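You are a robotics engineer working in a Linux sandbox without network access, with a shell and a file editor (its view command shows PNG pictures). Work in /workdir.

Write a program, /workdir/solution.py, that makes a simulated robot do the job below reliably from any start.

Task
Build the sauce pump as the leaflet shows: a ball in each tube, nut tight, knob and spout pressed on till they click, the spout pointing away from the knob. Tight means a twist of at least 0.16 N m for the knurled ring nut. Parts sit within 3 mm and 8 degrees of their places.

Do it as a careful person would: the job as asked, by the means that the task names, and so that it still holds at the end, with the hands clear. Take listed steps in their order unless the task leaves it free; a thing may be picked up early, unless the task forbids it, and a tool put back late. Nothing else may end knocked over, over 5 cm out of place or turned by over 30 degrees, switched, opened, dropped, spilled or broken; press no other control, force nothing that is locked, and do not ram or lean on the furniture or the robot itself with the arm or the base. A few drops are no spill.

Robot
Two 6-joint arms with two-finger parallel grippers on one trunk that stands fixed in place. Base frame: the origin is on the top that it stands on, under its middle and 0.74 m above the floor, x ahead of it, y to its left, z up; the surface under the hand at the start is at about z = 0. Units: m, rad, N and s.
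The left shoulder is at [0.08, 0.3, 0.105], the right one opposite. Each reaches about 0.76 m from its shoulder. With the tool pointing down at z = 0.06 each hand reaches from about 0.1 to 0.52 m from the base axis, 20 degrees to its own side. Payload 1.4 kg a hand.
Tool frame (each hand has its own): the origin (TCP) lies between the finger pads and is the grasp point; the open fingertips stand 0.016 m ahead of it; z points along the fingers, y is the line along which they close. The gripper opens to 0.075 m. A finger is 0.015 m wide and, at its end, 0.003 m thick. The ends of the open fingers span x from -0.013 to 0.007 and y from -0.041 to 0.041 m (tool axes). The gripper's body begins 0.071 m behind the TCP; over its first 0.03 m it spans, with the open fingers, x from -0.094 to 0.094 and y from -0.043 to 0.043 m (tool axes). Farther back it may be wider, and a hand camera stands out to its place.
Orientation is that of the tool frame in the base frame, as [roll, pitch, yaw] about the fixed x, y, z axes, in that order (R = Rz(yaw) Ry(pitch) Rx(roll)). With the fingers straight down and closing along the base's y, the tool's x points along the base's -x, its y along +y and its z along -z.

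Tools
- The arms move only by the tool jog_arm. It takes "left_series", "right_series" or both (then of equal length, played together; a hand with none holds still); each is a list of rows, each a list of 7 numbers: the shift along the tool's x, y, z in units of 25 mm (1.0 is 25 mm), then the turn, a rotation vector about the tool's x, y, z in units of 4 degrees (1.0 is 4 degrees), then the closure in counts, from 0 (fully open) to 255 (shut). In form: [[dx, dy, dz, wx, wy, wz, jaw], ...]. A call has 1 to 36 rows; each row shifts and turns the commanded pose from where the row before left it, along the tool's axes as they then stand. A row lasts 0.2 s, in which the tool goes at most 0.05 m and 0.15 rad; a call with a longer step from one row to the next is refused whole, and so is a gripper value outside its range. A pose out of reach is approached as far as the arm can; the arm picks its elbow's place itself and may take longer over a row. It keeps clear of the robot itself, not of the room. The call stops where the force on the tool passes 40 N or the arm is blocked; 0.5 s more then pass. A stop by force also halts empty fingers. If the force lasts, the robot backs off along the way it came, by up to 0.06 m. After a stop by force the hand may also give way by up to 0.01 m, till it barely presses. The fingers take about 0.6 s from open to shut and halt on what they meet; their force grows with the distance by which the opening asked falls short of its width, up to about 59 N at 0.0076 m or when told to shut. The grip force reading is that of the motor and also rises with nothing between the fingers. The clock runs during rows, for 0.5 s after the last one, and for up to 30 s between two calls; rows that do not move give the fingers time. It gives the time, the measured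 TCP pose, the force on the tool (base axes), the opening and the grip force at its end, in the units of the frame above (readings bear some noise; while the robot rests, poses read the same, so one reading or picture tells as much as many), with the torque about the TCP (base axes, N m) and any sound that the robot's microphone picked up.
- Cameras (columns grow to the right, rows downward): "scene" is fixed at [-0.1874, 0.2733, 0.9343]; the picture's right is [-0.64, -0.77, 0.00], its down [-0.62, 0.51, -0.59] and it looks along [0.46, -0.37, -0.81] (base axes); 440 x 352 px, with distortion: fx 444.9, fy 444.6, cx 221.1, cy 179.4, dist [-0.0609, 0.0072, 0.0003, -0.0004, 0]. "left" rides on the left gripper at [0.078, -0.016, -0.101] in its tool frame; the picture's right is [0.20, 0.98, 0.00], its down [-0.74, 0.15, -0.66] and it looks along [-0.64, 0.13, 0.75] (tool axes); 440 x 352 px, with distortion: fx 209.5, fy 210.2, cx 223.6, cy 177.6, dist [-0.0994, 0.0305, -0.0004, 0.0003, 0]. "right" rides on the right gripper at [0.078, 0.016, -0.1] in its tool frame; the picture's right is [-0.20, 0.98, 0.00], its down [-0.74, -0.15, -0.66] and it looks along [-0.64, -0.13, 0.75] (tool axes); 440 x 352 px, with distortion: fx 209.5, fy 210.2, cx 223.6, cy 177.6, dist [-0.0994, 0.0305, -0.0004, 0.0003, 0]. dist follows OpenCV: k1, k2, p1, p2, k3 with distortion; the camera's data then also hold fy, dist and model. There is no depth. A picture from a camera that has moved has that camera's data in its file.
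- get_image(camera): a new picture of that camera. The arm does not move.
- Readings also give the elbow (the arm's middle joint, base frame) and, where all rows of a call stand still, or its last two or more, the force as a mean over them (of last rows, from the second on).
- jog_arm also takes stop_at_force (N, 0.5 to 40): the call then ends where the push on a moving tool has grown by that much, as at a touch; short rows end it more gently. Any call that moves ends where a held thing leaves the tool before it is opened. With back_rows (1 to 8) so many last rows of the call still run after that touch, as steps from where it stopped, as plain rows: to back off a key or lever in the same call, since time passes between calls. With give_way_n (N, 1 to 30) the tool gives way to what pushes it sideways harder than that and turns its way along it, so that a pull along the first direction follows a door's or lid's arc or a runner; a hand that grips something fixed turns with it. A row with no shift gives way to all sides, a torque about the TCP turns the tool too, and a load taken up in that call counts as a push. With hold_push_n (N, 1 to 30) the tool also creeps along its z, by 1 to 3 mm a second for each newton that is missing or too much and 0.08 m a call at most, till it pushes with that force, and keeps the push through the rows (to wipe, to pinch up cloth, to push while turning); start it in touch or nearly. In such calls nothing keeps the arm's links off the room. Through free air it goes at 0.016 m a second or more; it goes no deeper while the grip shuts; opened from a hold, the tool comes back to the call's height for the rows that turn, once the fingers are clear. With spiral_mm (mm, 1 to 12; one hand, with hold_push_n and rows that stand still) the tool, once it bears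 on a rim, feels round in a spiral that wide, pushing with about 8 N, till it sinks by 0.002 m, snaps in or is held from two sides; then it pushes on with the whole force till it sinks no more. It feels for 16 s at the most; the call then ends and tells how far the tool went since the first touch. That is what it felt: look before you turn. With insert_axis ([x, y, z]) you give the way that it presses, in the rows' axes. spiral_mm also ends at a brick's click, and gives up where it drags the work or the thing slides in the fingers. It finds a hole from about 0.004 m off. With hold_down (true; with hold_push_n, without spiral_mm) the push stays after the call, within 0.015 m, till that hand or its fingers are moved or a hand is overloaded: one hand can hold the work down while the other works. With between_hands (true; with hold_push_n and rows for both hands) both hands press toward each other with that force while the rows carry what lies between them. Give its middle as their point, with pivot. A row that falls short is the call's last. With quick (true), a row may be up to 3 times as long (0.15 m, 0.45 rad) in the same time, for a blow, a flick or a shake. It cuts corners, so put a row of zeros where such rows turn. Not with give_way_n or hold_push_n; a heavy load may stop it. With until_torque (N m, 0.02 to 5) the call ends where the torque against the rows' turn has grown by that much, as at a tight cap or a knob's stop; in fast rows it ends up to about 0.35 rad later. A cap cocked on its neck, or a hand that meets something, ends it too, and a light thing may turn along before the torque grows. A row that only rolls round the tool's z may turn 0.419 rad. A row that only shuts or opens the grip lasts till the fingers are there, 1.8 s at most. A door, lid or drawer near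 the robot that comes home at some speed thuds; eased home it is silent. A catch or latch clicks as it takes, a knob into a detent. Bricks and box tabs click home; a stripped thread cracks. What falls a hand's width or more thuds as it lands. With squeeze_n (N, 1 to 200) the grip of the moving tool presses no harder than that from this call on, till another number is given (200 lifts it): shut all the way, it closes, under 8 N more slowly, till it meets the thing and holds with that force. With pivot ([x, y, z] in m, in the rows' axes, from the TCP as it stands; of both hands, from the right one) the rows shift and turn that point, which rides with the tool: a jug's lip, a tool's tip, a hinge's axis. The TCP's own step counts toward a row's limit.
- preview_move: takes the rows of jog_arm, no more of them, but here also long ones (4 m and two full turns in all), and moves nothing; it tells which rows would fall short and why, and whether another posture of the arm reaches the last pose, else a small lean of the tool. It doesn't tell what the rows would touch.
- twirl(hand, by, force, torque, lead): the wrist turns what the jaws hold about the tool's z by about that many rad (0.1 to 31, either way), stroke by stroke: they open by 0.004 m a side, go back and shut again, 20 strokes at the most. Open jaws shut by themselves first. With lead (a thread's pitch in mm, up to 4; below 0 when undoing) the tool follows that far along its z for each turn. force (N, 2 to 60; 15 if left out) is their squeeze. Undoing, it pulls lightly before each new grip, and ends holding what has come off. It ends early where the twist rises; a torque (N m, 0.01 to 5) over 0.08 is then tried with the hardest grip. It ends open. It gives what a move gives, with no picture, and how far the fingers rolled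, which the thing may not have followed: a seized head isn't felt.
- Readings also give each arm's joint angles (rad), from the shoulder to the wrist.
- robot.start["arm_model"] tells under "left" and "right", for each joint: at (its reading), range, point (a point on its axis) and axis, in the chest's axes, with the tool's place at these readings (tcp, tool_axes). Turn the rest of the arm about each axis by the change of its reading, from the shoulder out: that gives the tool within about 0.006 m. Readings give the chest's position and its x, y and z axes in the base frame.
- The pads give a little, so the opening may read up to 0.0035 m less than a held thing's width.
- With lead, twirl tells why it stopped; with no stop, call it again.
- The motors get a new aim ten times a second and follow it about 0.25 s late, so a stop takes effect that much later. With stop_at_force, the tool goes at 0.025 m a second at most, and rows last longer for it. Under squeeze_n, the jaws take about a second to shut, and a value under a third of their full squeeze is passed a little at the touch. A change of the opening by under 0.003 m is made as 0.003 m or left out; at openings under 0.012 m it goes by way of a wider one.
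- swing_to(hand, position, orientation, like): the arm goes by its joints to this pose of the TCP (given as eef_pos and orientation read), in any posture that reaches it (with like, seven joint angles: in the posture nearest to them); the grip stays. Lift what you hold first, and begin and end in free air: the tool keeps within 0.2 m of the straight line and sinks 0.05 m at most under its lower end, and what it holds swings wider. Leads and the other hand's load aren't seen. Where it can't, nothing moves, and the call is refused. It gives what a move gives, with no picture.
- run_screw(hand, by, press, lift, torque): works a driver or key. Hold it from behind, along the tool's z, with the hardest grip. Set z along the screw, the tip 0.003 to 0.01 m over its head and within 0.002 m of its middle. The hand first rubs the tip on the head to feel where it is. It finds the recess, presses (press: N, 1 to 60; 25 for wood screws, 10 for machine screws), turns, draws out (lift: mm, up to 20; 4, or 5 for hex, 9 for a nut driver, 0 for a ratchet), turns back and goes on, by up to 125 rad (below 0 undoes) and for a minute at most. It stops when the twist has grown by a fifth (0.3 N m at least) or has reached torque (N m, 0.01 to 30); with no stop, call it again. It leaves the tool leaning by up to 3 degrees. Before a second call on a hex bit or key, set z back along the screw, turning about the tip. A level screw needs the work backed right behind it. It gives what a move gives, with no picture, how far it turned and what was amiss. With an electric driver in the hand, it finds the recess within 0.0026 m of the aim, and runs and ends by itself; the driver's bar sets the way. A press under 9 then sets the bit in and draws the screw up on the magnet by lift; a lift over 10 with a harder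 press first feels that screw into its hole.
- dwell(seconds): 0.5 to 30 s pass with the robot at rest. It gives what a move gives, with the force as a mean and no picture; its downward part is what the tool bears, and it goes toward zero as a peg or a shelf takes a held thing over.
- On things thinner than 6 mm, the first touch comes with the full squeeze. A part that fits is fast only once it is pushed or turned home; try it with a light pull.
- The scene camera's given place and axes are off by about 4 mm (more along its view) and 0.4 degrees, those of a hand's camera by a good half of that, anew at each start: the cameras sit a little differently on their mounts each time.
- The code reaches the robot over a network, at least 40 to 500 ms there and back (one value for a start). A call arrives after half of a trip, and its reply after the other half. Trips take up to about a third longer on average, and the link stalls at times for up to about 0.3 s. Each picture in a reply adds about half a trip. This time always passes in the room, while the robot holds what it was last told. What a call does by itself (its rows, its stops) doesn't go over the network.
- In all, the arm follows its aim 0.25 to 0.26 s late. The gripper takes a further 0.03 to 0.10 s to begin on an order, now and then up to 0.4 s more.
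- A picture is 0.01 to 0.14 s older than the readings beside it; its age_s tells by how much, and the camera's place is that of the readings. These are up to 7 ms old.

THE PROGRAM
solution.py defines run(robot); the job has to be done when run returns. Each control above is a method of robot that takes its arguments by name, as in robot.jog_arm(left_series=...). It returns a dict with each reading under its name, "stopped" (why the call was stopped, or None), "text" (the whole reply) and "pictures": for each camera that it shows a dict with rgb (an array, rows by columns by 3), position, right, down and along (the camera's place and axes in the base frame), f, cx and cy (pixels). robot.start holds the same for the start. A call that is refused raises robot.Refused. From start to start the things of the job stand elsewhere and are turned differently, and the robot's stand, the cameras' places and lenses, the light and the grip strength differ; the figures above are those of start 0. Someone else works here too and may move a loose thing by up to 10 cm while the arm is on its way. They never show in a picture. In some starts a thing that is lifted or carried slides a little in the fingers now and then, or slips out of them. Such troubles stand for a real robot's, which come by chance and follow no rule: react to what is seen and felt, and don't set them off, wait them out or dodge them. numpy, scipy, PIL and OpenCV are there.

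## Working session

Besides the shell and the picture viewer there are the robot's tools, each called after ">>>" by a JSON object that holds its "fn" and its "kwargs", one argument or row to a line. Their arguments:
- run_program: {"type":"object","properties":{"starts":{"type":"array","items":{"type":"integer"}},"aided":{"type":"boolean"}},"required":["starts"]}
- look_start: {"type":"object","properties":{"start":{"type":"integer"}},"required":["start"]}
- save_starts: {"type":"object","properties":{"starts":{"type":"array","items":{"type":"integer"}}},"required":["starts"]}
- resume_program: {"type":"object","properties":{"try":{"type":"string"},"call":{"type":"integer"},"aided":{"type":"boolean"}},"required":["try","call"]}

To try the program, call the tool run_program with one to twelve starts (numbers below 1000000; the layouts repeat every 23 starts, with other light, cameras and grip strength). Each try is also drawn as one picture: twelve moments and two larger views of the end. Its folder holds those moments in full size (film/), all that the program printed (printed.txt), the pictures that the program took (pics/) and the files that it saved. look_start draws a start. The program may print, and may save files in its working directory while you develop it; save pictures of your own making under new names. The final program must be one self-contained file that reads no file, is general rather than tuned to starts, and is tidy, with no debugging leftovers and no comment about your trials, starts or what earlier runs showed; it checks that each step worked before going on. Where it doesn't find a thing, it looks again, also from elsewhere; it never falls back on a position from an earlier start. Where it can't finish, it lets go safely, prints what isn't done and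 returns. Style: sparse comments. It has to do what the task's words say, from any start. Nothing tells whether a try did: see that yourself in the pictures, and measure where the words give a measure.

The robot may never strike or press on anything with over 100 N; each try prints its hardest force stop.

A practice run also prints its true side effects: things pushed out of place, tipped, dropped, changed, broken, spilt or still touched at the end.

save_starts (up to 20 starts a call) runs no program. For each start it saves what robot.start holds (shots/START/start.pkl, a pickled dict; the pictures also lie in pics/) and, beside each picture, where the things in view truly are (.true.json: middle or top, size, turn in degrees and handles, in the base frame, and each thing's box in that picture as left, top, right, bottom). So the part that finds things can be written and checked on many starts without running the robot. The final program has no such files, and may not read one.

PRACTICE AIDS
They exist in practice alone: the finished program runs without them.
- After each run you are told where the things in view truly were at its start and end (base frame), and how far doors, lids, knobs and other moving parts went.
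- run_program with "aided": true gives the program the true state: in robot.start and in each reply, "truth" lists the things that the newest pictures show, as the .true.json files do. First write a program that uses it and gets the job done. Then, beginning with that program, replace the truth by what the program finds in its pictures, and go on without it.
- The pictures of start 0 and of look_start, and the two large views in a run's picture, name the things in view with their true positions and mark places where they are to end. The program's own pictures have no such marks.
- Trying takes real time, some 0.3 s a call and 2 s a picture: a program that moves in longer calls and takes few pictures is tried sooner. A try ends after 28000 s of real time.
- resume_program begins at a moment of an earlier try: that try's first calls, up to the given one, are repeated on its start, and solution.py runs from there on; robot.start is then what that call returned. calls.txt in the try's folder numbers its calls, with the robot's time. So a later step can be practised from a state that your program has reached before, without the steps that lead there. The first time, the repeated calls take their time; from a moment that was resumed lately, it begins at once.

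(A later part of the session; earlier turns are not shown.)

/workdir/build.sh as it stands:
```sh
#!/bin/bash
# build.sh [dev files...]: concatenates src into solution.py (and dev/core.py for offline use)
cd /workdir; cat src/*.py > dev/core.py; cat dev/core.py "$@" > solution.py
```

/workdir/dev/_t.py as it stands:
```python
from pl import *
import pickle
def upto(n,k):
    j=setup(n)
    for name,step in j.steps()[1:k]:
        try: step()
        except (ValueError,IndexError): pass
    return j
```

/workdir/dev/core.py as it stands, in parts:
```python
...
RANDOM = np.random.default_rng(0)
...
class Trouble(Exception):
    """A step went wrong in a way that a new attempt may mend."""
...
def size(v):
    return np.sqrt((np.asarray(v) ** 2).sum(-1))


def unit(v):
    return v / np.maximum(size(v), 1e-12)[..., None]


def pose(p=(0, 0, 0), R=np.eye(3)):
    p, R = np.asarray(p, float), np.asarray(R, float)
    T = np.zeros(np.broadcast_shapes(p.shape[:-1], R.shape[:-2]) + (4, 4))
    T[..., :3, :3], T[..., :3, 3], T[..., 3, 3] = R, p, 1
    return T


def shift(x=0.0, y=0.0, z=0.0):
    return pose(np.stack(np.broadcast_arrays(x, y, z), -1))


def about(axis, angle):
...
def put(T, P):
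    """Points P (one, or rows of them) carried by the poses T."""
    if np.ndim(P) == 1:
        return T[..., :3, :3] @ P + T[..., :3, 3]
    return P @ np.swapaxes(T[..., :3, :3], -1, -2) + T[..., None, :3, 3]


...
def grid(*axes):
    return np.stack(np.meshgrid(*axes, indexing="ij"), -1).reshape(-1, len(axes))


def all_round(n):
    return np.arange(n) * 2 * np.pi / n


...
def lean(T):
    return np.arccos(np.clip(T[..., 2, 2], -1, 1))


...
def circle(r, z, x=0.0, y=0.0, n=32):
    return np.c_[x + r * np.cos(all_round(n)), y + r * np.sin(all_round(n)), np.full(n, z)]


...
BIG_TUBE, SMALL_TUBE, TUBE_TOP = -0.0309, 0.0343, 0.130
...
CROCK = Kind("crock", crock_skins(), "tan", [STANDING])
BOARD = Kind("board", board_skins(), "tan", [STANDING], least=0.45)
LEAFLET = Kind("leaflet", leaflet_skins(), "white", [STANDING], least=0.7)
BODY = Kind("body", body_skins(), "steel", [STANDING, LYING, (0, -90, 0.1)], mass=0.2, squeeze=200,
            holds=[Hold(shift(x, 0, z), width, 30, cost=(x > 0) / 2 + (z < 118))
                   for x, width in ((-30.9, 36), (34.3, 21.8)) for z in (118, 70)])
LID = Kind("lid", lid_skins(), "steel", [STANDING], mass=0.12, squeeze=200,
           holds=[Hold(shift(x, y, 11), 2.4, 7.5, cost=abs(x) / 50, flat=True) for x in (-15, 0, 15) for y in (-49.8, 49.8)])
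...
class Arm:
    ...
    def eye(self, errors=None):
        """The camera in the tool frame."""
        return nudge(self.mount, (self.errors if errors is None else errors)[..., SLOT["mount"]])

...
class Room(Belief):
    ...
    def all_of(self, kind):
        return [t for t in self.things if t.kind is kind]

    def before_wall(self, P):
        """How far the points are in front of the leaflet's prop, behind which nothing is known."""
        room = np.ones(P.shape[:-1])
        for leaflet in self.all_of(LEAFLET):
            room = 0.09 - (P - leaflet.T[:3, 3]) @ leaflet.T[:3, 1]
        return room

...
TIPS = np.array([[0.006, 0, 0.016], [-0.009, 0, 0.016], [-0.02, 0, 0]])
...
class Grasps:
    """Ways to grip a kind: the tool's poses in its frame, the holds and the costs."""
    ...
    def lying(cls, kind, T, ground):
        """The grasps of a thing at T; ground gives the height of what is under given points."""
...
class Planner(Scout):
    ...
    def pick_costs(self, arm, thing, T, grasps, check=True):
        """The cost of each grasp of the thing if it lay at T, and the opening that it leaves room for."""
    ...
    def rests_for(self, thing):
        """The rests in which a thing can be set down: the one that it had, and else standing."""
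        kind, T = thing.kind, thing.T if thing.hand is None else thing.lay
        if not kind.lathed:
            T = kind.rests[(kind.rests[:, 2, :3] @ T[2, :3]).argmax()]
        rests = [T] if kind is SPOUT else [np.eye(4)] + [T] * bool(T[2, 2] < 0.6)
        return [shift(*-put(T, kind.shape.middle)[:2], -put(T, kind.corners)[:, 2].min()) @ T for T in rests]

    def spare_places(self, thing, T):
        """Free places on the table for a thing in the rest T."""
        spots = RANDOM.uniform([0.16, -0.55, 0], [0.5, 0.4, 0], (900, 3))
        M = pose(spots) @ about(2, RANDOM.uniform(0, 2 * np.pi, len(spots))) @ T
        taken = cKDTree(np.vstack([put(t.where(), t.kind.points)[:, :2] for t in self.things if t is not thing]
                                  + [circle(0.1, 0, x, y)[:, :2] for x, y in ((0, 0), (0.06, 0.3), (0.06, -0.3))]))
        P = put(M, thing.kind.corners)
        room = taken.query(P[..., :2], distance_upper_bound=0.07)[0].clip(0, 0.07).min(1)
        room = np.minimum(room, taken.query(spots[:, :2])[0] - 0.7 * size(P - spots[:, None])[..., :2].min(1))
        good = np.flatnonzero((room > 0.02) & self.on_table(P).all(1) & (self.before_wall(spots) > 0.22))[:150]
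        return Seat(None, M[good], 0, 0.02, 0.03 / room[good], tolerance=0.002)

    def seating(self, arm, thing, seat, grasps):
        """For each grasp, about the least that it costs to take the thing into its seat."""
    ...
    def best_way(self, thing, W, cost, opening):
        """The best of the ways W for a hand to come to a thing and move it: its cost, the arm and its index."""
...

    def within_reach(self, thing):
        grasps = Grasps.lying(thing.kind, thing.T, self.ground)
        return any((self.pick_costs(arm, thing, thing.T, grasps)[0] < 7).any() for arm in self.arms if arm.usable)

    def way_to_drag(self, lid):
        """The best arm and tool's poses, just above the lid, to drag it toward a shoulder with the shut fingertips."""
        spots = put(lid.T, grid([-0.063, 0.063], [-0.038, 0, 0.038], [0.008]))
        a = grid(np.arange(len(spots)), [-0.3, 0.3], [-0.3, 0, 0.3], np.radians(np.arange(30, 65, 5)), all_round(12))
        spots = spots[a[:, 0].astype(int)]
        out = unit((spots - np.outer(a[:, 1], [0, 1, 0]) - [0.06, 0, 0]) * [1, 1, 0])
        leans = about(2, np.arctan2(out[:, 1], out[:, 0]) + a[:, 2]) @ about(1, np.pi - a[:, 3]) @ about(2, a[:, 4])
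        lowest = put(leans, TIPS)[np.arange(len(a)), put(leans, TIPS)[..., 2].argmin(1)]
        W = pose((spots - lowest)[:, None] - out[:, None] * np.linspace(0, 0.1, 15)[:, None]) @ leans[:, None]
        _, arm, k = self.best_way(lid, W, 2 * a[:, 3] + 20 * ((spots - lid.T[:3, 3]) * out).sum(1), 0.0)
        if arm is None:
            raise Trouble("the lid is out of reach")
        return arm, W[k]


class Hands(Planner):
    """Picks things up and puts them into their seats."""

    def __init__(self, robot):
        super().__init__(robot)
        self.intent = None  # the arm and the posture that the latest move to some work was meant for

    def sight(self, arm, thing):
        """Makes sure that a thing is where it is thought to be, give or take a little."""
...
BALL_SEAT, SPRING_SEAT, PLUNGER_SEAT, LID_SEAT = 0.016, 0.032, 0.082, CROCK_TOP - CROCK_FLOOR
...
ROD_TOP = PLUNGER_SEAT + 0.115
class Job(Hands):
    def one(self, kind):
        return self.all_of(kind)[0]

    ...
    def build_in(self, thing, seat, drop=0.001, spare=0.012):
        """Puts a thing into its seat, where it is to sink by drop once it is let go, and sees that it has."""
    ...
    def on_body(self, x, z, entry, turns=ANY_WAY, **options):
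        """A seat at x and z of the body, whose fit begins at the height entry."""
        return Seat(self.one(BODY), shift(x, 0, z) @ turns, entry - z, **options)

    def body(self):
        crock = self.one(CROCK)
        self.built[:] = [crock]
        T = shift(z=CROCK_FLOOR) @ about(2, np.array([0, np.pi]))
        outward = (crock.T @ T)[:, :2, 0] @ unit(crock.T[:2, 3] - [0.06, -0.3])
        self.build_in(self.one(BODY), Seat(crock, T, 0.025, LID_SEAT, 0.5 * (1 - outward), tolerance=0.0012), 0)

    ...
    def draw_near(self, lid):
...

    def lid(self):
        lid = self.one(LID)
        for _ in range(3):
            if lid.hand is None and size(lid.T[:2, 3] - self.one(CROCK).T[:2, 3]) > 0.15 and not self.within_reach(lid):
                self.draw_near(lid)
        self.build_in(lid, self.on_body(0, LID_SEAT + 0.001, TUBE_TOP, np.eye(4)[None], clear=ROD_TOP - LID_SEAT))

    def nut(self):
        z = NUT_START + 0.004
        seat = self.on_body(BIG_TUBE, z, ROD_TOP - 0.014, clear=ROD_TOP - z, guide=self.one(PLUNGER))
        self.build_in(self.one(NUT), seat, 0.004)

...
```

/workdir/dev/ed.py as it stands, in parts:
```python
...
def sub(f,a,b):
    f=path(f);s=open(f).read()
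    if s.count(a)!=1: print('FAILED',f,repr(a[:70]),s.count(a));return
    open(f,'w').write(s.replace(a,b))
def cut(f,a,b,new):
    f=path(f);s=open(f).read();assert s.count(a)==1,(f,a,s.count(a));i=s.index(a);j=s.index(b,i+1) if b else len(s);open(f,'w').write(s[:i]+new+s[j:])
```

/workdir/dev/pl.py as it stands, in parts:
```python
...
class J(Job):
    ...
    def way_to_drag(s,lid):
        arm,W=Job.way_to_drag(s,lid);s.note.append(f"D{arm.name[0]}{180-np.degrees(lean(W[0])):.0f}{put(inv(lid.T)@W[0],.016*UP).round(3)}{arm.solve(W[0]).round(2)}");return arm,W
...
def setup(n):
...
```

```bash
cd /workdir && dev/py - <<'E'
from _t import *
for n in range(23):
    j=setup(n);lid=j.one(LID);j.built[:]=[j.one(CROCK)]
    g=Grasps.lying(LID,lid.T,j.ground)
    d=min(size(lid.T[:2,3]-[0.06,.3*s]) for s in (1,-1))
    far=max((min(size(t.T[:2,3]-[0.06,.3*s]) for s in (1,-1)),t.kind.name) for t in j.things if t.kind not in (LID,LEAFLET,BOARD,CROCK))
    print(n,lid.T[:2,3].round(2),round(d,2),[round(float(j.pick_costs(a,lid,lid.T,g)[0].min()),1) for a in j.arms],round(far[0],2),far[1],j.one(CROCK).T[:2,3].round(2))
E
sed -n 1,137p src/30*
```

```text
0 [0.41 0.3 ] 0.35 [1.9, inf] 0.47 knob [ 0.36 -0.1 ]
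1 [0.28 0.25] 0.22 [1.7, inf] 0.58 spout [ 0.19 -0.1 ]
2 [0.82 0.2 ] 0.77 [inf, inf] 0.64 body [0.49 0.14]
3 [0.39 0.27] 0.33 [1.9, 4.8] 0.48 spring [ 0.32 -0.09]
4 [0.37 0.28] 0.31 [1.8, inf] 0.47 spout [ 0.34 -0.09]
5 [0.41 0.22] 0.36 [1.9, 6.4] 0.56 collar [ 0.35 -0.18]
6 [0.4  0.23] 0.35 [1.8, inf] 0.48 spring [ 0.14 -0.14]
7 [0.4  0.23] 0.35 [1.8, 5.2] 0.42 knob [ 0.3  -0.12]
8 [0.35 0.32] 0.29 [1.8, inf] 0.47 collar [ 0.36 -0.1 ]
9 [0.36 0.25] 0.3 [1.8, 4.3] 0.48 spring [ 0.23 -0.12]
10 [0.3  0.26] 0.25 [1.8, 5.3] 0.44 knob [ 0.36 -0.1 ]
11 [0.3 0.3] 0.24 [1.8, 4.8] 0.54 collar [ 0.31 -0.12]
12 [0.37 0.24] 0.32 [1.8, 3.7] 0.53 spout [ 0.36 -0.17]
13 [0.32 0.28] 0.26 [1.9, inf] 0.45 ball [ 0.26 -0.07]
14 [0.4 0.3] 0.34 [1.7, inf] 0.55 spring [ 0.3  -0.13]
15 [0.44 0.32] 0.38 [1.8, inf] 0.52 collar [ 0.18 -0.09]
16 [0.38 0.19] 0.34 [1.9, 2.8] 0.48 collar [ 0.18 -0.14]
17 [0.36 0.28] 0.31 [1.9, inf] 0.48 knob [ 0.3  -0.09]
18 [0.4  0.16] 0.37 [1.9, 3.3] 0.5 collar [ 0.25 -0.15]
19 [0.42 0.24] 0.36 [1.8, inf] 0.46 spout [ 0.17 -0.03]
20 [0.43 0.34] 0.37 [2.0, inf] 0.47 ball [ 0.3  -0.05]
21 [0.36 0.23] 0.31 [1.9, 3.8] 0.51 ball [ 0.28 -0.09]
22 [0.35 0.26] 0.29 [1.9, inf] 0.49 collar [ 0.24 -0.18]
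# ---------------------------------------------------------------- the parts

BIG_TUBE, SMALL_TUBE, TUBE_TOP = -0.0309, 0.0343, 0.130
CROCK_TOP, CROCK_FLOOR, LID_HOLES = 0.110, 0.008, (-0.030, 0.035)
PEGS = np.array([(-90, 35, 9.3, 27), (-25, 35, 10.5, 27), (-95, -40, 6, 16), (-45, -40, 6, 16), (15, -40, 5, 17),
                 (80, -40, 5, 17)])


def crock_skins():
    profile = ((2, 0), (0, 2), (0, 108.2), (0.7, 109.4), (2, 110), (3.9, 110), (5.2, 109.4), (5.9, 108.2), (5.9, 6))
    return [np.array([rounded(75 - i, 50 - i, 15 - i, z) for i, z in profile])]


def body_skins():
    big, small = BIG_TUBE * 1000, SMALL_TUBE * 1000
    a, b = np.linspace(1.525, 2 * np.pi - 1.525, 18), np.linspace(-1.525, 1.525, 14)
    foot = np.c_[np.r_[big + 20 * np.cos(a), small + 17 * np.cos(b)], np.r_[20 * np.sin(a), 17 * np.sin(b)]]
    return [capped([np.c_[foot, np.full(32, z)] for z in (0, 15)]),
            lathe([(18, 15), (18, 130), (14.8, 130), (14.8, 15)], big),
            lathe([(10.9, 15), (10.9, 130), (7.8, 130), (7.8, 15)], small)]


def lid_skins():
    return [block((-76, -51, 0), (76, 51, 2)), block((-40, 48.6, 2), (40, 51, 17)),
            block((-40, -51, 2), (40, -48.6, 17)),
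            lathe([(20, 2), (19, 2), (19, 0)], -30), lathe([(13.2, 2), (12.2, 2), (12.2, 0)], 35)]


def spout_skins():
    path = bent([(0, 36.6), (0, 61.2), (57.5, 69.2), (69.9, 50.8)], (13.2, 9.5))
    tip = path[-1] + unit(path[-1] - path[-2]) * 9.8
    return [lathe([(11.2, 8), (12.4, 0), (15, 0), (15, 29.8), (5.4, 36.6), (5.4, 36.7)]), pipe(path, 5.4),
            capped(pipe(np.array([path[-1], tip]), 6))]


def leaflet_skins():
    return [put(shift(0, -96, 4.7) @ about(0, np.radians(60)), block((-210, 0, -3), (210, 301.4, 0)))]


def board_skins():
    pegs = [lathe([(r, 10), (r, z), (0, z)], x, y, 16) for x, y, r, z in PEGS]
    return [block((-125, -70, 0), (125, 70, 10))] + pegs


class Kind:
    """What is known of a sort of part. Its origin is at its foot and its z points up when it stands.

    rests: the ways it may lie, as (axis, degrees about it, spread in rad). turning: the holds to turn or press it by.
    least: the share of its outline that a picture has to confirm.
    """

    def __init__(self, name, skins, colour, rests, holds=(), turning=(), mass=0.01, squeeze=0, lathed=False, flips=False,
                 least=0.3, layer="fine"):
        self.name, self.colour, self.holds, self.turning = name, colour, holds, turning
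        self.mass, self.squeeze, self.lathed, self.flips, self.least = mass, squeeze, lathed, flips, least
        self.shape = Shape(skins, layer)
        self.rests = np.array([about(axis, np.radians(angle)) for axis, angle, _ in rests])
        self.wobble = np.array([rest[2] for rest in rests])
        step = float(np.clip(self.shape.radius / 20, 0.002, 0.01))
        strewn = self.shape.surface(int(4 * self.shape.areas.sum() / step ** 2))[0]
        self.points = np.vstack([thinned(self.shape.P, 0.002), thinned(strewn, step)])
        self.hull = thinned(self.points, max(0.008, self.shape.radius / 8))
        self.corners = self.points[np.unique((self.points @ DIRECTIONS.T).argmax(0))]

    @functools.cache
    def aspect(self, direction):
        """Samples as seen from a direction: edges, points a little along them, the surface and a halo round it."""
        shape = self.shape
        eye = shape.middle + DIRECTIONS[direction] * (0.3 + shape.radius)
        i, face = RANDOM.permutation(shape.edges(eye)), shape.surface(300)[0]
        halo = shape.P[np.resize(i, 400)]
        halo = halo + unit(np.cross(halo - eye, RANDOM.normal(size=(400, 3)))) * (0.004 + 0.06 * shape.radius)
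        beside = [~shape.hides(eye, 2 * (halo + k * (shape.P[np.resize(i, 400)] - halo)) - eye) for k in (0, 0.7)]
        groups = (shape.P[i], shape.P[i] + shape.tangent[i] * 0.001, face[~shape.hides(eye, face)], halo[np.all(beside, 0)])
        return np.float32([np.resize(group, (48, 3)) for group in groups])


class Hold:
    """A place to grip: the fingers close across the z of its frame, or only along its y if it is flat.

    They may reach `below` under its origin; `deepest` is how far up the pads it may come, and `aside` how far off
    the tool's axis. A weak hold only does for moving a thing about on the table.
    """

    def __init__(self, frame, width, below, deepest=0.0, cost=0.0, flat=False, weak=False, aside=2.0):
        self.frame, self.cost, self.flat, self.weak = pose(frame[:3, 3] / 1000, frame[:3, :3]), cost, flat, weak
        self.width, self.below, self.deepest, self.aside = np.array([width, below, deepest, aside]) / 1000


STANDING, LYING, LEANING, HEAD_DOWN = (0, 0, 0), (0, 90, 0.1), (0, 40, 0.15), (0, 180, 0)
CROCK = Kind("crock", crock_skins(), "tan", [STANDING])
BOARD = Kind("board", board_skins(), "tan", [STANDING], least=0.45)
LEAFLET = Kind("leaflet", leaflet_skins(), "white", [STANDING], least=0.7)
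BODY = Kind("body", body_skins(), "steel", [STANDING, LYING, (0, -90, 0.1)], mass=0.2, squeeze=200,
            holds=[Hold(shift(x, 0, z), width, 30, cost=(x > 0) / 2 + (z < 118))
                   for x, width in ((-30.9, 36), (34.3, 21.8)) for z in (118, 70)])
LID = Kind("lid", lid_skins(), "steel", [STANDING], mass=0.12, squeeze=200,
           holds=[Hold(shift(x, y, 11), 2.4, 7.5, cost=abs(x) / 50, flat=True) for x in (-15, 0, 15) for y in (-49.8, 49.8)])
SPOUT = Kind("spout", spout_skins(), "steel", [(0, 105, 0.15), (0, -105, 0.15), (1, 42, 0.1)], mass=0.06, squeeze=200,
             holds=[Hold(shift(z=17), 30, 17, 2), Hold(shift(z=46), 10.8, 99, 4, 2, weak=True),
                    *(Hold(shift(x, 0, 61.2 + 0.14 * x) @ about(1, 1.43), 10.8, 99, 4, x / 13, weak=True) for x in (20, 40))],
             turning=[Hold(shift(9, 0, 56), 10.8, 16, flat=True),
                      Hold(shift(17, 0, 63.6) @ about(1, -0.14), 10.8, 16, 5, 1.5, flat=True)], least=0.25)
SPRING = Kind("spring", [lathe([(0, 0), (12.5, 0), (12.5, 50), (0, 50)])], "steel", [STANDING, LYING], lathed=True,
              flips=True, squeeze=25, least=0.25, layer="filled", holds=[Hold(shift(z=40), 26, 12, 2)])
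BALL = Kind("ball", [lathe([(0, 0)] + [(5.6 * np.sin(t), 7 - 5.6 * np.cos(t)) for t in np.linspace(0.6, np.pi, 11)], n=24)],
            "mirror", [STANDING], lathed=True, squeeze=20, least=0.25, layer="matte",
            holds=[Hold(shift(z=6.4), 12.8, 6.4), Hold(shift(z=6.4), 12.8, 6.4, cost=3, aside=-2.6)])
PLUNGER = Kind("plunger", [lathe([(0, 0), (14.1, 0), (14.1, 15.5), (6, 15.5), (6, 113.5), (4.5, 115), (0, 115)])],
               "steel", [STANDING, LYING], lathed=True, mass=0.08, squeeze=200,
               holds=[Hold(shift(z=102), 12, 30), Hold(shift(z=85), 12, 10, cost=0.5)])
NUT = Kind("nut", [lathe([(0, 0), (23.9, 0), (23.9, 22.2), (22.1, 24), (6.4, 24), (6.4, 14)])], "steel", [STANDING],
           lathed=True, mass=0.06, squeeze=40, holds=[Hold(shift(z=13), 47.8, 12)], turning=[Hold(shift(z=25), 47.8, 24)])
COLLAR = Kind("collar", [lathe([(7.1, 6.5), (7.1, 0), (12.8, 0), (12.8, 13), (7.1, 13), (7.1, 6.5)])], "white",
              [STANDING, LEANING, LYING], lathed=True, flips=True, squeeze=20,
              holds=[Hold(shift(z=7.5), 25.6, 6.5), *(Hold(shift(z=7.5), 25.6, 10, cost=1.5, aside=x) for x in (2, -2.6))])
KNOB = Kind("knob", [lathe([(0, 0), (11.2, 0), (11.2, 15), (20.2, 17), (20.2, 25), (15.6, 32), (0, 32)])], "red",
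            [STANDING, (0, 60, 0.2), HEAD_DOWN], lathed=True, squeeze=200, holds=[Hold(shift(z=21), 40.4, 18, 2)],
            turning=[Hold(shift(z=21), 40.4, 18)])


class Thing:
    """A part in the room. While a hand holds it, T is its pose in the tool frame."""

    def __init__(self, kind, T):
        self.kind, self.T, self.hand = kind, T, None
        self.missed_in = None  # the first view that showed its place empty
        self.blind_spots = []  # where a camera has wrongly missed it

    def where(self):
        return self.T if self.hand is None else self.hand.tool() @ self.T

    def miss(self, view):
        if not any(size(view.T[:3, 3] - eye) < 0.06 for eye in self.blind_spots):
            self.missed_in = self.missed_in or view
```

```bash
cd /workdir && cat dev/ed.py && dev/py - <<'E'
from ed import *
cut('85','    def within_reach','class Hands(Planner)','''    def way_to_drag(self, lid):
        """The best arm and tool's poses, just above the lid, to drag it toward a shoulder with the shut fingertips."""
        spots = put(lid.T, grid([-0.063, 0.063], [-0.038, 0, 0.038], [0.008]))
        a = grid(np.arange(len(spots)), [-0.3, 0.3], [-0.3, 0, 0.3], np.radians(np.arange(30, 65, 5)), all_round(12))
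        spots = spots[a[:, 0].astype(int)]
        out = unit((spots - np.outer(a[:, 1], [0, 1, 0]) - [0.06, 0, 0]) * [1, 1, 0])
        leans = about(2, np.arctan2(out[:, 1], out[:, 0]) + a[:, 2]) @ about(1, np.pi - a[:, 3]) @ about(2, a[:, 4])
        lowest = put(leans, TIPS)[np.arange(len(a)), put(leans, TIPS)[..., 2].argmin(1)]
        cost = 2 * a[:, 3] + 20 * ((spots - lid.T[:3, 3]) * out).sum(1)
        taken = cKDTree(np.vstack([put(t.T, t.kind.points)[:, :2] for t in self.things if t is not lid]))
        for far in (0.1, 0.07, 0.04):
            steps = -out[:, None] * np.linspace(0, far, 15)[:, None]
            swept = put(lid.T, lid.kind.hull) + steps[:, 7::7, None]
            free = taken.query(swept[..., :2], distance_upper_bound=0.02)[0].min((1, 2)) > 0.015
            W = (pose((spots - lowest)[:, None] + steps) @ leans[:, None])[free]
            _, arm, k = self.best_way(lid, W, cost[free], 0.0)
            if arm:
                return arm, W[k]
        raise Trouble("the lid is out of reach")


''')
cut('90','    def lid(self):','    def nut(self)','''    def fetch_lid(self):
        """Drags the lid nearer while it lies too far out for a grip on its tabs."""
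        lid = self.one(LID)
        for _ in range(5):
            if not any(arm.held for arm in self.arms) and size(abs(lid.T[:2, 3]) - [0.06, 0.3]) > 0.62:
                self.draw_near(lid)

    def lid(self):
        self.fetch_lid()
        seat = self.on_body(0, LID_SEAT + 0.001, TUBE_TOP, np.eye(4)[None], clear=ROD_TOP - LID_SEAT)
        self.build_in(self.one(LID), seat)

''')
sub('90','''        self.built[:] = [crock]
''','''        self.built[:] = [crock]
        self.fetch_lid()
''')
E
./build.sh; grep -n "class Hands" -B3 -A3 src/85*; dev/py pl.py 2; dev/py - <<'E'
from _t import *
j=setup(2)
for t in j.things: print(t.kind.name,t.T[:3,3].round(3),round(np.degrees(lean(t.T))))
E
```

```text
import glob
def path(f): return glob.glob(f'/workdir/src/{f}_*.py')[0] if f.isdigit() else '/workdir/'+f
def sub(f,a,b):
    f=path(f);s=open(f).read()
    if s.count(a)!=1: print('FAILED',f,repr(a[:70]),s.count(a));return
    open(f,'w').write(s.replace(a,b))
def cut(f,a,b,new):
    f=path(f);s=open(f).read();assert s.count(a)==1,(f,a,s.count(a));i=s.index(a);j=s.index(b,i+1) if b else len(s);open(f,'w').write(s[:i]+new+s[j:])
243-        raise Trouble("the lid is out of reach")
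244-
245-
246:class Hands(Planner):
247-    """Picks things up and puts them into their seats."""
248-
249-    def __init__(self, robot):
2 bod:!lid is out of reach bal:l0~,l0~,l0~,l0~,!ball does not come into a good grip bal:l0~,l0~,l0~,l0~,!ball does not come into a good grip spr:l15~,l8~,l15~,l8~,!spring does not come into a good grip plu:l45~,l22~,l15~,l15~,!plunger does not come into a good grip lid:Dl45[0.056 0.043 0.008][0.04 1.25 0.56 0.55 1.53 1.53],Dl30[0.055 0.042 0.01 ][-0.02  1.11  0.7   0.85  1.37  1.73],!and can take the lid to its place nut:l15~,l15~,l15~,l22~,!nut does not come into a good grip nut:R-90x,R-45x,!and can turn the nut fir:r0~,r0~,r0~,r0~,!collar does not come into a good grip sec:r0~,r0~,r0~,r0~,!collar does not come into a good grip kno:l22~,r15~,r15~,l15~,!knob does not come into a good grip kno:R-0l0 spo:l90 spo:P130x,P65x,P32l45,!left arm finds no free way han: 250
crock [0.491 0.14  0.   ] 0
body [0.688 0.406 0.   ] 0
ball [0.346 0.283 0.   ] 0
spring [0.158 0.259 0.   ] 0
plunger [0.639 0.244 0.   ] 0
lid [0.824 0.197 0.   ] 0
collar [ 0.325 -0.044  0.   ] 0
collar [0.375 0.214 0.   ] 0
nut [0.486 0.305 0.   ] 0
knob [0.368 0.011 0.   ] 0
spout [0.291 0.297 0.024] 106
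board [0.217 0.067 0.   ] 0
leaflet [ 0.543 -0.142  0.   ] 0
```

```bash
cd /workdir && dev/py - <<'E'
from ed import *
sub('90','''        self.built[:] = [crock]
        self.fetch_lid()
''','''        self.built[:] = [crock]
''')
E
./build.sh; dev/py - <<'E'
from _t import *
j=upto(2,6);lid=j.one(LID)
for k in range(4):
    j.note=[]
    g=Grasps.lying(LID,lid.T,j.ground)
    print(lid.T[:2,3].round(3),size(lid.T[:2,3]-[.06,.3]).round(2),[round(float(j.pick_costs(a,lid,lid.T,g,c)[0].min()),1) for a in j.arms for c in (False,True)])
    try: j.draw_near(lid)
    except Trouble as e: print(e);break
    print(j.note)
E
```

```text
[0.824 0.197] 0.77 [inf, inf, inf, inf]
['Dl45[0.056 0.043 0.008][0.04 1.25 0.56 0.55 1.53 1.53]']
[0.754 0.204] 0.7 [inf, inf, inf, inf]
['Dl30[0.055 0.042 0.01 ][-0.02  1.11  0.7   0.85  1.37  1.73]']
[0.655 0.213] 0.6 [2.7, 4.2, inf, inf]
['Dl40[-0.07  -0.033  0.011][0.06 1.16 0.71 0.62 1.3  1.76]']
[0.615 0.221] 0.56 [1.5, inf, inf, inf]
the lid is out of reach
```

```bash
cd /workdir && dev/py - <<'E'
from ed import *
cut('85','    def way_to_drag','class Hands(Planner)','''    def lid_cost(self, lid, T):
        """How hard the lid would be to grip if it lay at T."""
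        grasps = Grasps.lying(lid.kind, T, self.ground)
        cost = min(self.pick_costs(arm, lid, T, grasps)[0].min(initial=10) for arm in self.arms if arm.usable)
        return cost + 20 * max(size(abs(T[:2, 3]) - [0.06, 0.3]) - 0.55, 0)

    def way_to_drag(self, lid):
        """The best arm and tool's poses, just above the lid, to drag it to a better place with the shut fingertips."""
        spots = put(lid.T, grid([-0.063, 0.063], [-0.038, 0, 0.038], [0.008]))
        a = grid(np.arange(len(spots)), [-0.3, 0.3], [-0.3, 0, 0.3], np.radians(np.arange(30, 65, 5)), all_round(12))
        spots = spots[a[:, 0].astype(int)]
        heading = np.arctan2(spots[:, 1] - a[:, 1], spots[:, 0] - 0.06) + a[:, 2]
        leans = about(2, heading) @ about(1, np.pi - a[:, 3]) @ about(2, a[:, 4])
        starts = pose(spots - put(leans, TIPS)[np.arange(len(a)), put(leans, TIPS)[..., 2].argmin(1)]) @ leans
        taken = cKDTree(np.vstack([put(t.T, t.kind.points)[:, :2] for t in self.things if t is not lid]))
        crock, options = self.all_of(CROCK)[0].T[:3, 3], []
        for move in np.vstack([circle(far, 0)[::2] for far in (0.04, 0.07, 0.1)]):
            steps = pose(np.linspace(0, 1, 15)[:, None] * move)
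            end = steps[-1] @ lid.T
            if move[0] < 0 and taken.query(put(steps[7::7] @ lid.T, lid.kind.hull)[..., :2])[0].min() > 0.015:
                options.append((self.lid_cost(lid, end) - 15 * min(abs(end[1, 3] - crock[1]), 0.2), move, steps))
        for _, move, steps in sorted(options, key=lambda option: option[0]):
            W = steps @ starts[:, None]
            _, arm, k = self.best_way(lid, W, 2 * a[:, 3] - 20 * (spots - lid.T[:3, 3]) @ unit(move), 0.0)
            if arm:
                return arm, W[k]
        raise Trouble("the lid is out of reach")


''')
cut('90','    def fetch_lid(self):','    def nut(self)','''    def lid(self):
        lid = self.one(LID)
        for _ in range(4):
            if lid.hand is None and size(abs(lid.T[:2, 3]) - [0.06, 0.3]) > 0.52 and self.lid_cost(lid, lid.T) > 7:
                self.draw_near(lid)
        self.build_in(lid, self.on_body(0, LID_SEAT + 0.001, TUBE_TOP, np.eye(4)[None], clear=ROD_TOP - LID_SEAT))

''')
E
grep -n "def circle" -A4 src/20* src/10*; ./build.sh; time dev/py - <<'E'
from _t import *
j=upto(2,6);lid=j.one(LID)
for k in range(4):
    j.note=[];t0=time.time()
    print(lid.T[:2,3].round(3),j.lid_cost(lid,lid.T))
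    if j.lid_cost(lid,lid.T)<7: break
    try: j.draw_near(lid)
    except Trouble as e: print(e);break
    print(j.note,time.time()-t0)
j.lid();print(j.note)
E
```

```text
src/20_shapes.py:3:def circle(r, z, x=0.0, y=0.0, n=32):
src/20_shapes.py-4-    return np.c_[x + r * np.cos(all_round(n)), y + r * np.sin(all_round(n)), np.full(n, z)]
src/20_shapes.py-5-
src/20_shapes.py-6-
src/20_shapes.py-7-def lathe(profile, x=0.0, y=0.0, n=32):
[0.824 0.197] 14.418235956165672
['Dl50[0.067 0.035 0.01 ][0.09 1.18 0.67 0.43 1.79 1.24]'] 2.0010218620300293
[0.753 0.268] 12.880816750353741
['Dl35[0.068 0.035 0.01 ][-0.01  1.01  0.85  0.72  1.83  1.43]'] 3.322965621948242
[0.661 0.306] 4.4287537153078755Traceback (most recent call last):
  File "<stdin>", line 10, in <module>
  File "/workdir/dev/core.py", line 2366, in lid
    self.build_in(lid, self.on_body(0, LID_SEAT + 0.001, TUBE_TOP, np.eye(4)[None], clear=ROD_TOP - LID_SEAT))
    ~~~~~~~~~~~~~^^^^^^^^^^^^^^^^^^^^^^^^^^^^^^^^^^^^^^^^^^^^^^^^^^^^^^^^^^^^^^^^^^^^^^^^^^^^^^^^^^^^^^^^^^^^^
  File "/workdir/dev/core.py", line 2240, in build_in
    arm, index = self.fit_in(thing, seat, spare)
                 ~~~~~~~~~~~^^^^^^^^^^^^^^^^^^^^
  File "/workdir/dev/core.py", line 2232, in fit_in
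    arm, index = self.bring(thing, seat)
                 ~~~~~~~~~~^^^^^^^^^^^^^
  File "/workdir/dev/core.py", line 2106, in bring
    arm, G, hold, opening, to, index = self.plan(thing, seat)
                                       ~~~~~~~~~^^^^^^^^^^^^^
  File "/workdir/dev/pl.py", line 30, in plan
    r=Job.plan(s,thing,seat)
  File "/workdir/dev/core.py", line 1848, in plan
    raise Trouble(f"no hand can take the {thing.kind.name} to its place")
core.Trouble: no hand can take the lid to its place

real	0m26.860s
user	0m26.324s
sys	0m0.321s
```

```bash
cd /workdir && grep -n "def lid_cost" -A6 src/85* | head -12 && dev/py - <<'E'
from _t import *
j=upto(2,6);lid=j.one(LID)
lid.T=shift(.661-lid.T[0,3],.306-lid.T[1,3])@lid.T
print(j.one(BODY).T.round(2))
seat=j.on_body(0, LID_SEAT + 0.001, TUBE_TOP, np.eye(4)[None], clear=ROD_TOP - LID_SEAT)
for dx in (0,-.03,-.06,-.09):
  T=shift(dx)@lid.T
  g=Grasps.lying(LID,T,j.ground)
  for arm in j.arms:
    c=j.pick_costs(arm,lid,T,g)[0]
    s=j.seating(arm,lid,seat,g)
    ok=np.isfinite(c)
    print(dx,arm.name,ok.sum(),np.isfinite(s).sum(),(c+s).min(),[(round(float(180-np.degrees(lean(T@g.T[i])))),g.T[i][:2,3].round(3).tolist(),round(float(c[i]),1)) for i in np.flatnonzero(ok)][:8])
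    if arm.name=='left' and dx==0: print([(round(float(180-np.degrees(lean(T@g.T[i])))),g.T[i][:2,3].round(3).tolist(),round(float(s[i]),1)) for i in np.flatnonzero(np.isfinite(s))][:40])
E
```

```text
225:    def lid_cost(self, lid, T):
226-        """How hard the lid would be to grip if it lay at T."""
227-        grasps = Grasps.lying(lid.kind, T, self.ground)
228-        cost = min(self.pick_costs(arm, lid, T, grasps)[0].min(initial=10) for arm in self.arms if arm.usable)
229-        return cost + 20 * max(size(abs(T[:2, 3]) - [0.06, 0.3]) - 0.55, 0)
230-
231-    def way_to_drag(self, lid):
[[-0.73  0.68  0.    0.49]
 [-0.68 -0.73  0.    0.14]
 [ 0.    0.    1.    0.01]
 [ 0.    0.    0.    1.  ]]
0 left 18 1 inf [(25, [-0.012, 0.05], 4.1), (30, [-0.011, 0.05], 4.1), (35, [-0.01, 0.05], 4.4), (45, [-0.004, 0.05], 5.5), (40, [-0.005, 0.05], 5.4), (20, [0.002, 0.05], 4.2), (25, [0.003, 0.05], 4.4), (30, [0.004, 0.05], 4.6)]
[(35, [-0.01, -0.05], 1.7)]
0 right 0 0 inf []
-0.03 left 29 1 inf [(20, [-0.013, 0.05], 3.9), (25, [-0.012, 0.05], 3.8), (30, [-0.011, 0.05], 3.9), (35, [-0.01, 0.05], 4.2), (45, [-0.004, 0.05], 5.3), (40, [-0.005, 0.05], 4.6), (35, [-0.006, 0.05], 4.1), (30, [-0.007, 0.05], 3.8)]
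-0.03 right 0 0 inf []
-0.06 left 37 1 inf [(20, [-0.013, 0.05], 3.7), (25, [-0.012, 0.05], 3.6), (30, [-0.011, 0.05], 5.4), (35, [-0.01, 0.05], 7.1), (45, [-0.004, 0.05], 5.2), (40, [-0.005, 0.05], 4.5), (35, [-0.006, 0.05], 4.0), (30, [-0.007, 0.05], 3.5)]
-0.06 right 0 0 inf []
-0.09 left 27 1 6.119952917388934 [(30, [-0.011, -0.05], 4.0), (35, [-0.01, -0.05], 4.4), (45, [-0.004, -0.05], 6.0), (15, [-0.014, 0.05], 3.7), (20, [-0.013, 0.05], 5.1), (25, [-0.012, 0.05], 9.7), (45, [-0.004, 0.05], 5.2), (40, [-0.005, 0.05], 4.5)]
-0.09 right 0 0 inf []
```

```bash
cd /workdir && ls runs/028* runs/028*/pics; grep -n "usable" src/80* ; dev/py - <<'E'
from _t import *
j=setup(2);print(j.one(LEAFLET).T.round(2)); print(j.before_wall(np.array([[.06,-.3,0],[.3,-.1,0],[.49,.14,0]])))
E
```

```text
runs/028_start2:
pics

runs/028_start2/pics:
000_left.json
000_left.png
000_right.json
000_right.png
000_scene.json
000_scene.png
268:        for arm in arms or [a for a in self.arms if a.usable]:
364:                        arm.first_view, arm.usable = self.views[-1], True
379:            for _ in range(count * arm.usable):
[[-0.97  0.26  0.    0.54]
 [-0.26 -0.97  0.   -0.14]
 [ 0.    0.    1.    0.  ]
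 [ 0.    0.    0.    1.  ]]
[0.062 0.193 0.376]
```

View /workdir/runs/028_start2/pics/000_scene.png

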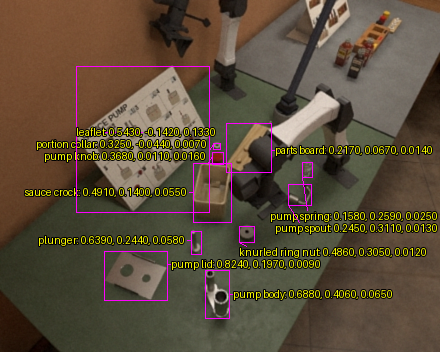

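```bash
cd /workdir && sed -n 255,405p src/80*
```

```text
    def coverage(self, view, cameras, cells):
        """How well cameras like that of the view, at these poses, show the cells."""
        Q, eye = put(inv(cameras), cells), cameras[..., None, :3, 3]
        good = view.sees(view.lens(Q)) * np.minimum(0.27 / np.maximum(Q[..., 2], 0.01), 1) ** 2
        for crock in self.all_of(CROCK):
            for z in (0.03, 0.07, CROCK_TOP):
                P = put(inv(crock.T), cells + (eye - cells) * z / eye[..., 2:])
                good = good * ((abs(P[..., :2]) > [0.08, 0.055]).any(-1) | (cells[:, 2] > 0.1))
        return good * np.minimum(unit(eye - cells)[..., 2] / 0.75, 1) ** 2

    def look_at(self, cells, need, near=0.24, far=0.4, arms=None, focus=None):
        """Moves to where the cells show best, as weighted by their need, and looks."""
        options = []
        for arm in arms or [a for a in self.arms if a.usable]:
            q, cameras = self.outlooks(arm, cells[RANDOM.choice(len(cells), 300, p=need / need.sum())], near, far, 8000)
            high = np.flatnonzero(arm.frames(q)[3][:, 2, 3] > TALLEST + 0.04)[:300]
            gain = self.coverage(arm.first_view, cameras[high], cells) @ need
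            gain *= 1 if arm.held is None else 0.01 / max(arm.held.kind.shape.radius, 0.02)
            gain *= (1 if arm.parked else 1.3) / (1 + 0.4 * size((q[high] - arm.q) * SWEEP))
            order = np.argsort(-gain)
            i = self.first_clear(arm, q[high[order]], 0.02, TALLEST)
            if i is not None:
                options.append((gain[order[i]], arm, q[high[order[i]]]))
        if not options:
            raise Trouble("no camera gets a view")
        _, arm, q = max(options, key=lambda option: option[0])
        self.park(self.other(arm))
        self.travel(arm, q)
        return self.look(arm, focus)

    def look_over(self, thing, T):
        """Looks from a new side at the place of a thing at T."""
        corners, radius = put(T, thing.kind.corners), thing.kind.shape.radius
        return self.look_at(corners, np.ones(len(corners)), 0.2 + radius, 0.3 + radius, focus=thing)

    def explore(self, views, near=None, arms=None):
        """Looks at what the views have shown least of."""
        cells = CELLS[self.on_table(CELLS) & (self.before_wall(CELLS) > 0.15)]
        reach = np.min([size(cells[:, :2] - [0.06, 0.3 * a.side]) for a in arms or self.arms], 0)
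        need = np.where((reach < 0.58) & (abs(cells[:, 1] + 0.12) < 0.54) & (cells[:, 0] > 0.07), 1, 0.05)
        if near is not None:
            need = np.exp(-(size(cells[:, :2] - near[0][:2]) / near[1]) ** 2)
        for view in views:
            need = need * (1 - 0.6 * self.coverage(view, view.T, cells))
        most = np.argsort(-need)[:600]
        self.look_at(cells[most], need[most] + 1e-9, arms=arms)

    def locate(self, thing, since, near=None, tries=12):
        """Finds a loose thing in the views from the given one on, with more of them till it is sure."""
        kind, eyed = thing.kind, []
        for attempt in range(tries):
            views = self.views[self.views.index(since) if since in self.views else 0:]
            score, support, T, _ = self.best_guess(kind, views, thing, near, count=5000 if kind.lathed else 10000)
            sureness = score + support - kind.least
            looks = sum(T is not None and size(put(T, kind.shape.middle) - P) < 0.008 for P in eyed)
            if support > kind.least + 0.03 and sureness > (0.42, 0.33, 0.25)[min(looks, 2)] * (1.3 if kind is BALL else 1):
                self.rest(thing, T, 0.003)
                thing.missed_in = None
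                if kind in (LID, BOARD):
                    self.turn_about(thing, views)
                return
            with contextlib.suppress(Trouble):
                if sureness > 0.1 and looks < 3 and attempt % 4 < 3:
                    eyed.append(put(T, kind.shape.middle))
                    self.look_over(thing, T)
                else:
                    self.explore(views, near)
            if near is not None and attempt > 2:
                near = near[0], near[1] * 1.3
        raise Trouble(f"the {kind.name} is not to be found")

    def landmark(self, kind, views):
        """Finds a large thing in a single view, for which the arm need not be calibrated."""
        def amount(view):
            below = view.rays(grid(np.arange(2, ROWS, 5), np.arange(2, 440, 5))[:, ::-1])[:, 2] < -0.3
            return Clues(view, kind, self.things, self.table[view.arm]).tint[2::5, 2::5].ravel() @ below

        finds = [self.best_guess(kind, [view], spread=0.04, count=5000) for view in sorted(views, key=amount)[-7:]]
        finds = [(score * support ** 2, T) for score, support, T, _ in finds if score > 0.1 and support > 0.45]
        if finds:
            weights, T = (np.array(part) for part in zip(*finds))
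            apart = size(T[:, None, :2, 3] - T[:, :2, 3]) + 0.2 * abs(np.sin(yaw(T)[:, None] - yaw(T)))
            self.add(kind, T[(np.exp(-(apart / 0.05) ** 2) @ weights).argmax()], resting(0.025, 0.08))
        return bool(finds)

    def agreement(self, thing, T, views):
        """How many pixels of the outline the views would confirm if the thing lay at T, less those they would not."""
        others, total = [(t.kind.shape, t.where()) for t in self.things if t is not thing], 0.0
        for view in views:
            _, offset, weight, length = view.evidence(thing.kind.shape, T, view.visible_edges(thing.kind.shape, T, others), 2)
            total += weight @ np.exp(-(offset / 1.5) ** 2) - 0.2 * length
        return total

    def turn_about(self, thing, views):
        """Settles which way round a nearly symmetric thing lies. Tells whether it had to be turned."""
        turned = thing.T @ about(2, np.pi)
        wrong = self.agreement(thing, turned, views) > self.agreement(thing, thing.T, views)
        if wrong:
            thing.T = turned
        return wrong

    def look_round(self, arm):
        for heading, tilt in ((0, 0.8), (0.6, 0.8), (1.1, 0.6)):
            q = self.stance(arm, heading, tilt)
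            if self.first_clear(arm, q[None], 0.02, TALLEST) is not None:
                with contextlib.suppress(Trouble):
                    self.travel(arm, q)
                    self.views.append(self.photograph(arm))
                    if arm.first_view is None:
                        arm.first_view, arm.usable = self.views[-1], True
                        self.sight_fingers(arm.first_view)
        self.note_table()

    def survey(self):
        left, right = self.arms
        for arm in self.arms:
            self.park(arm)
        self.things, self.views = [], []
        self.unlearn()
        self.look_round(left)
        self.landmark(LEAFLET, self.views)
        self.park(left)
        self.look_round(right)
        for arm, count in ((right, 8), (left, 4)):
            for _ in range(count * arm.usable):
                with contextlib.suppress(Trouble):
                    self.explore(self.views, arms=[arm])
        self.note_table()
        self.chart()

    def chart(self):
        for kind in (BOARD, LEAFLET):
            if not self.all_of(kind) and not self.landmark(kind, self.views):
                raise Trouble(f"the {kind.name} is not to be found")
        self.calibrate(self.views)
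        self.part_from_ground(self.views)
        for kind in (CROCK, KNOB, LID):
            score, support, T, _ = self.best_guess(kind, self.views)
            if score > 0.3 and support > kind.least:
                self.rest(self.add(kind, T, resting(0)), T, 0.003)
        for _ in range(2):
            self.calibrate(self.views)
            if not any([self.turn_about(t, self.views) for t in self.things if t.kind in (BOARD, LID)]):
                break
        self.note_table()
        self.part_from_ground(self.views)
        self.things = self.things[:2]
        for kind in (CROCK, KNOB, LID, BODY, PLUNGER, NUT, COLLAR, COLLAR, SPOUT, SPRING, BALL, BALL):
            self.locate(self.add(kind, shift(z=-1), resting(0)), None)
            if kind in (LID, NUT):
                self.review(self.views)
```

```bash
cd /workdir && grep -n "def on_table" -A6 src/80* && grep -n "def note_table" -A25 src/80* && grep -n "^CELLS" src/* && dev/py - <<'E'
from ed import *
sub('85','spots = RANDOM.uniform([0.16, -0.55, 0], [0.5, 0.4, 0], (900, 3))','spots = RANDOM.uniform([0.16, -0.55, 0], [0.64, 0.45, 0], (1500, 3))')
E
./build.sh; dev/py - <<'E'
from _t import *
j=upto(2,6);lid=j.one(LID)
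lid.T=shift(.661-lid.T[0,3],.306-lid.T[1,3])@lid.T
sp=j.spare_places(lid,j.rests_for(lid)[0]);print(len(sp.T),sp.T[:,:2,3].round(2)[:20])
j.lid();print(j.note)
E
```

```text
108:    def on_table(self, P):
109-        far = np.min([size(P[..., :2] - [0.06, 0.3 * arm.side]) for arm in self.arms], 0)
110-        inside = (P[..., :2] @ self.rim[:, :2].T + self.rim[:, 2]).max(-1) < -0.01
111-        for leaflet in self.all_of(LEAFLET):
112-            inside &= (self.before_wall(P) > 0.175) | (abs((P - leaflet.T[:3, 3]) @ leaflet.T[:3, 0]) > 0.24)
113-        return inside & (far > 0.08) & (size(P[..., :2]) > 0.075) & (P[..., 0] > 0.02) & (self.before_wall(P) > 0.08)
114-
115:    def note_table(self):
116-        """Learns the table's colour in each camera, and from that how far the table goes."""
117-        middle = (abs(CELLS[:, :2] - [0.3, 0]) < [0.2, 0.45]).all(1)
118-        seen = [(v, v.sees(v.project(CELLS)) & (size(CELLS - v.T[:3, 3]) < 0.9), chroma(pick(v.rgb, v.project(CELLS))))
119-                for v in self.views]
120-        for arm in {v.arm for v in self.views}:
121-            self.table[arm] = np.median(np.vstack([c[ok & middle] for v, ok, c in seen if v.arm is arm]), 0)
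122-        votes = sum(ok * np.where(size((c - self.table[v.arm])[:, ::2]) < 0.07, 1, -1) for v, ok, c in seen)
123-        top = cv2.morphologyEx(np.uint8(votes > 0).reshape(len(np.unique(CELLS[:, 0])), -1), cv2.MORPH_OPEN, np.ones((3, 3)))
124-        self.rim = ConvexHull(CELLS[(top.ravel() > 0) | middle, :2]).equations
125-
126-    def part_from_ground(self, views):
127-        for board in self.all_of(BOARD):
128-            for view in views:
129-                view.part_from_ground(self.table[view.arm], board.T)
130-
131-    def hunt(self, kind, views, skip, near, count, finest):
132-        """The likeliest poses of a kind in the views, best first, each with its merit."""
133-        known = [t for t in self.things if t is not skip and not t.missed_in]
134-        clues = [Clues(view, kind, known, self.table[view.arm]) for view in views]
135-        boards = [t.T for t in known if t.kind is BOARD]
136-        taken = cKDTree(np.vstack([POLE[:1, :2]] + [put(t.where(), t.kind.points)[:, :2] for t in known if t.kind is not BOARD]))
137-        odds = np.array([0.5] + [0.5 / (len(kind.rests) - 1)] * (len(kind.rests) - 1) if len(kind.rests) > 1 else [1])
138-
139-        def grounded(T, lift):
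140-            near_board = sum((abs(put(inv(B), put(T, kind.shape.middle))[:, :2]) < [0.135, 0.08]).all(1) for B in boards)
src/80_find.py:3:CELLS = grid(np.arange(-0.1, 0.95, 0.02), np.arange(-0.9, 0.9, 0.02), [0])
69 [[0.54 0.4 ]
 [0.38 0.37]
 [0.56 0.39]
 [0.63 0.36]
 [0.63 0.41]
 [0.32 0.45]
 [0.62 0.25]
 [0.38 0.42]
 [0.39 0.45]
 [0.57 0.42]
 [0.38 0.45]
 [0.61 0.43]
 [0.52 0.42]
 [0.56 0.41]
 [0.64 0.29]
 [0.52 0.42]
 [0.47 0.44]
 [0.61 0.44]
 [0.36 0.42]
 [0.63 0.38]]
['l52', 'l22', 'l38', 'l45', 'l20~', 'l35']
```

```bash
cd /workdir && ./build.sh && python3 -m pyflakes solution.py 2>&1 | head; (dev/py pl.py 2 & dev/py pl.py 20 ; wait); head -30 solution.py
```

```text
python3.13: No module named pyflakes
2 bod:l52 bal:l22 bal:? spr:l38 plu:l45 lid:Dl50[0.067 0.035 0.01 ][0.09 1.18 0.67 0.43 1.79 1.24],Dl35[0.068 0.035 0.01 ][-0.01  1.01  0.85  0.72  1.83  1.43],l20~,l5~,l35 nut:l38 nut:R-90l30 fir:l38 sec:l38 kno:l38 kno:R-0l30 spo:l60 spo:P90l15,R-0r42F han: 57
20 bod:r22 bal:r22 bal:r15 spr:r22 plu:r30 lid:l5~,l30 nut:r23 nut:R-90r12 fir:r23 sec:r23 kno:r23 kno:R-0r24 spo:r7~,r60 spo:P130r30,R-0l24F han: 58
"""Builds the sauce pump.

The hand cameras fit the outlines of the parts. One Kalman filter holds the parts' places together with the
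errors of the arms, so every picture also calibrates the arm that took it. Lengths are in m, shapes in mm.
"""
import contextlib
import functools
import itertools

import cv2
import numpy as np
from scipy.linalg import block_diag
from scipy.sparse.csgraph import dijkstra
from scipy.spatial import ConvexHull, cKDTree
from scipy.spatial.transform import Rotation

cv2.setNumThreads(1)
RANDOM = np.random.default_rng(0)
UP = np.array([0.0, 0.0, 1.0])


class Trouble(Exception):
    """A step went wrong in a way that a new attempt may mend."""


class Spoilt(Trouble):
    """A step went wrong for good."""


# ---------------------------------------------------------------- geometry
```

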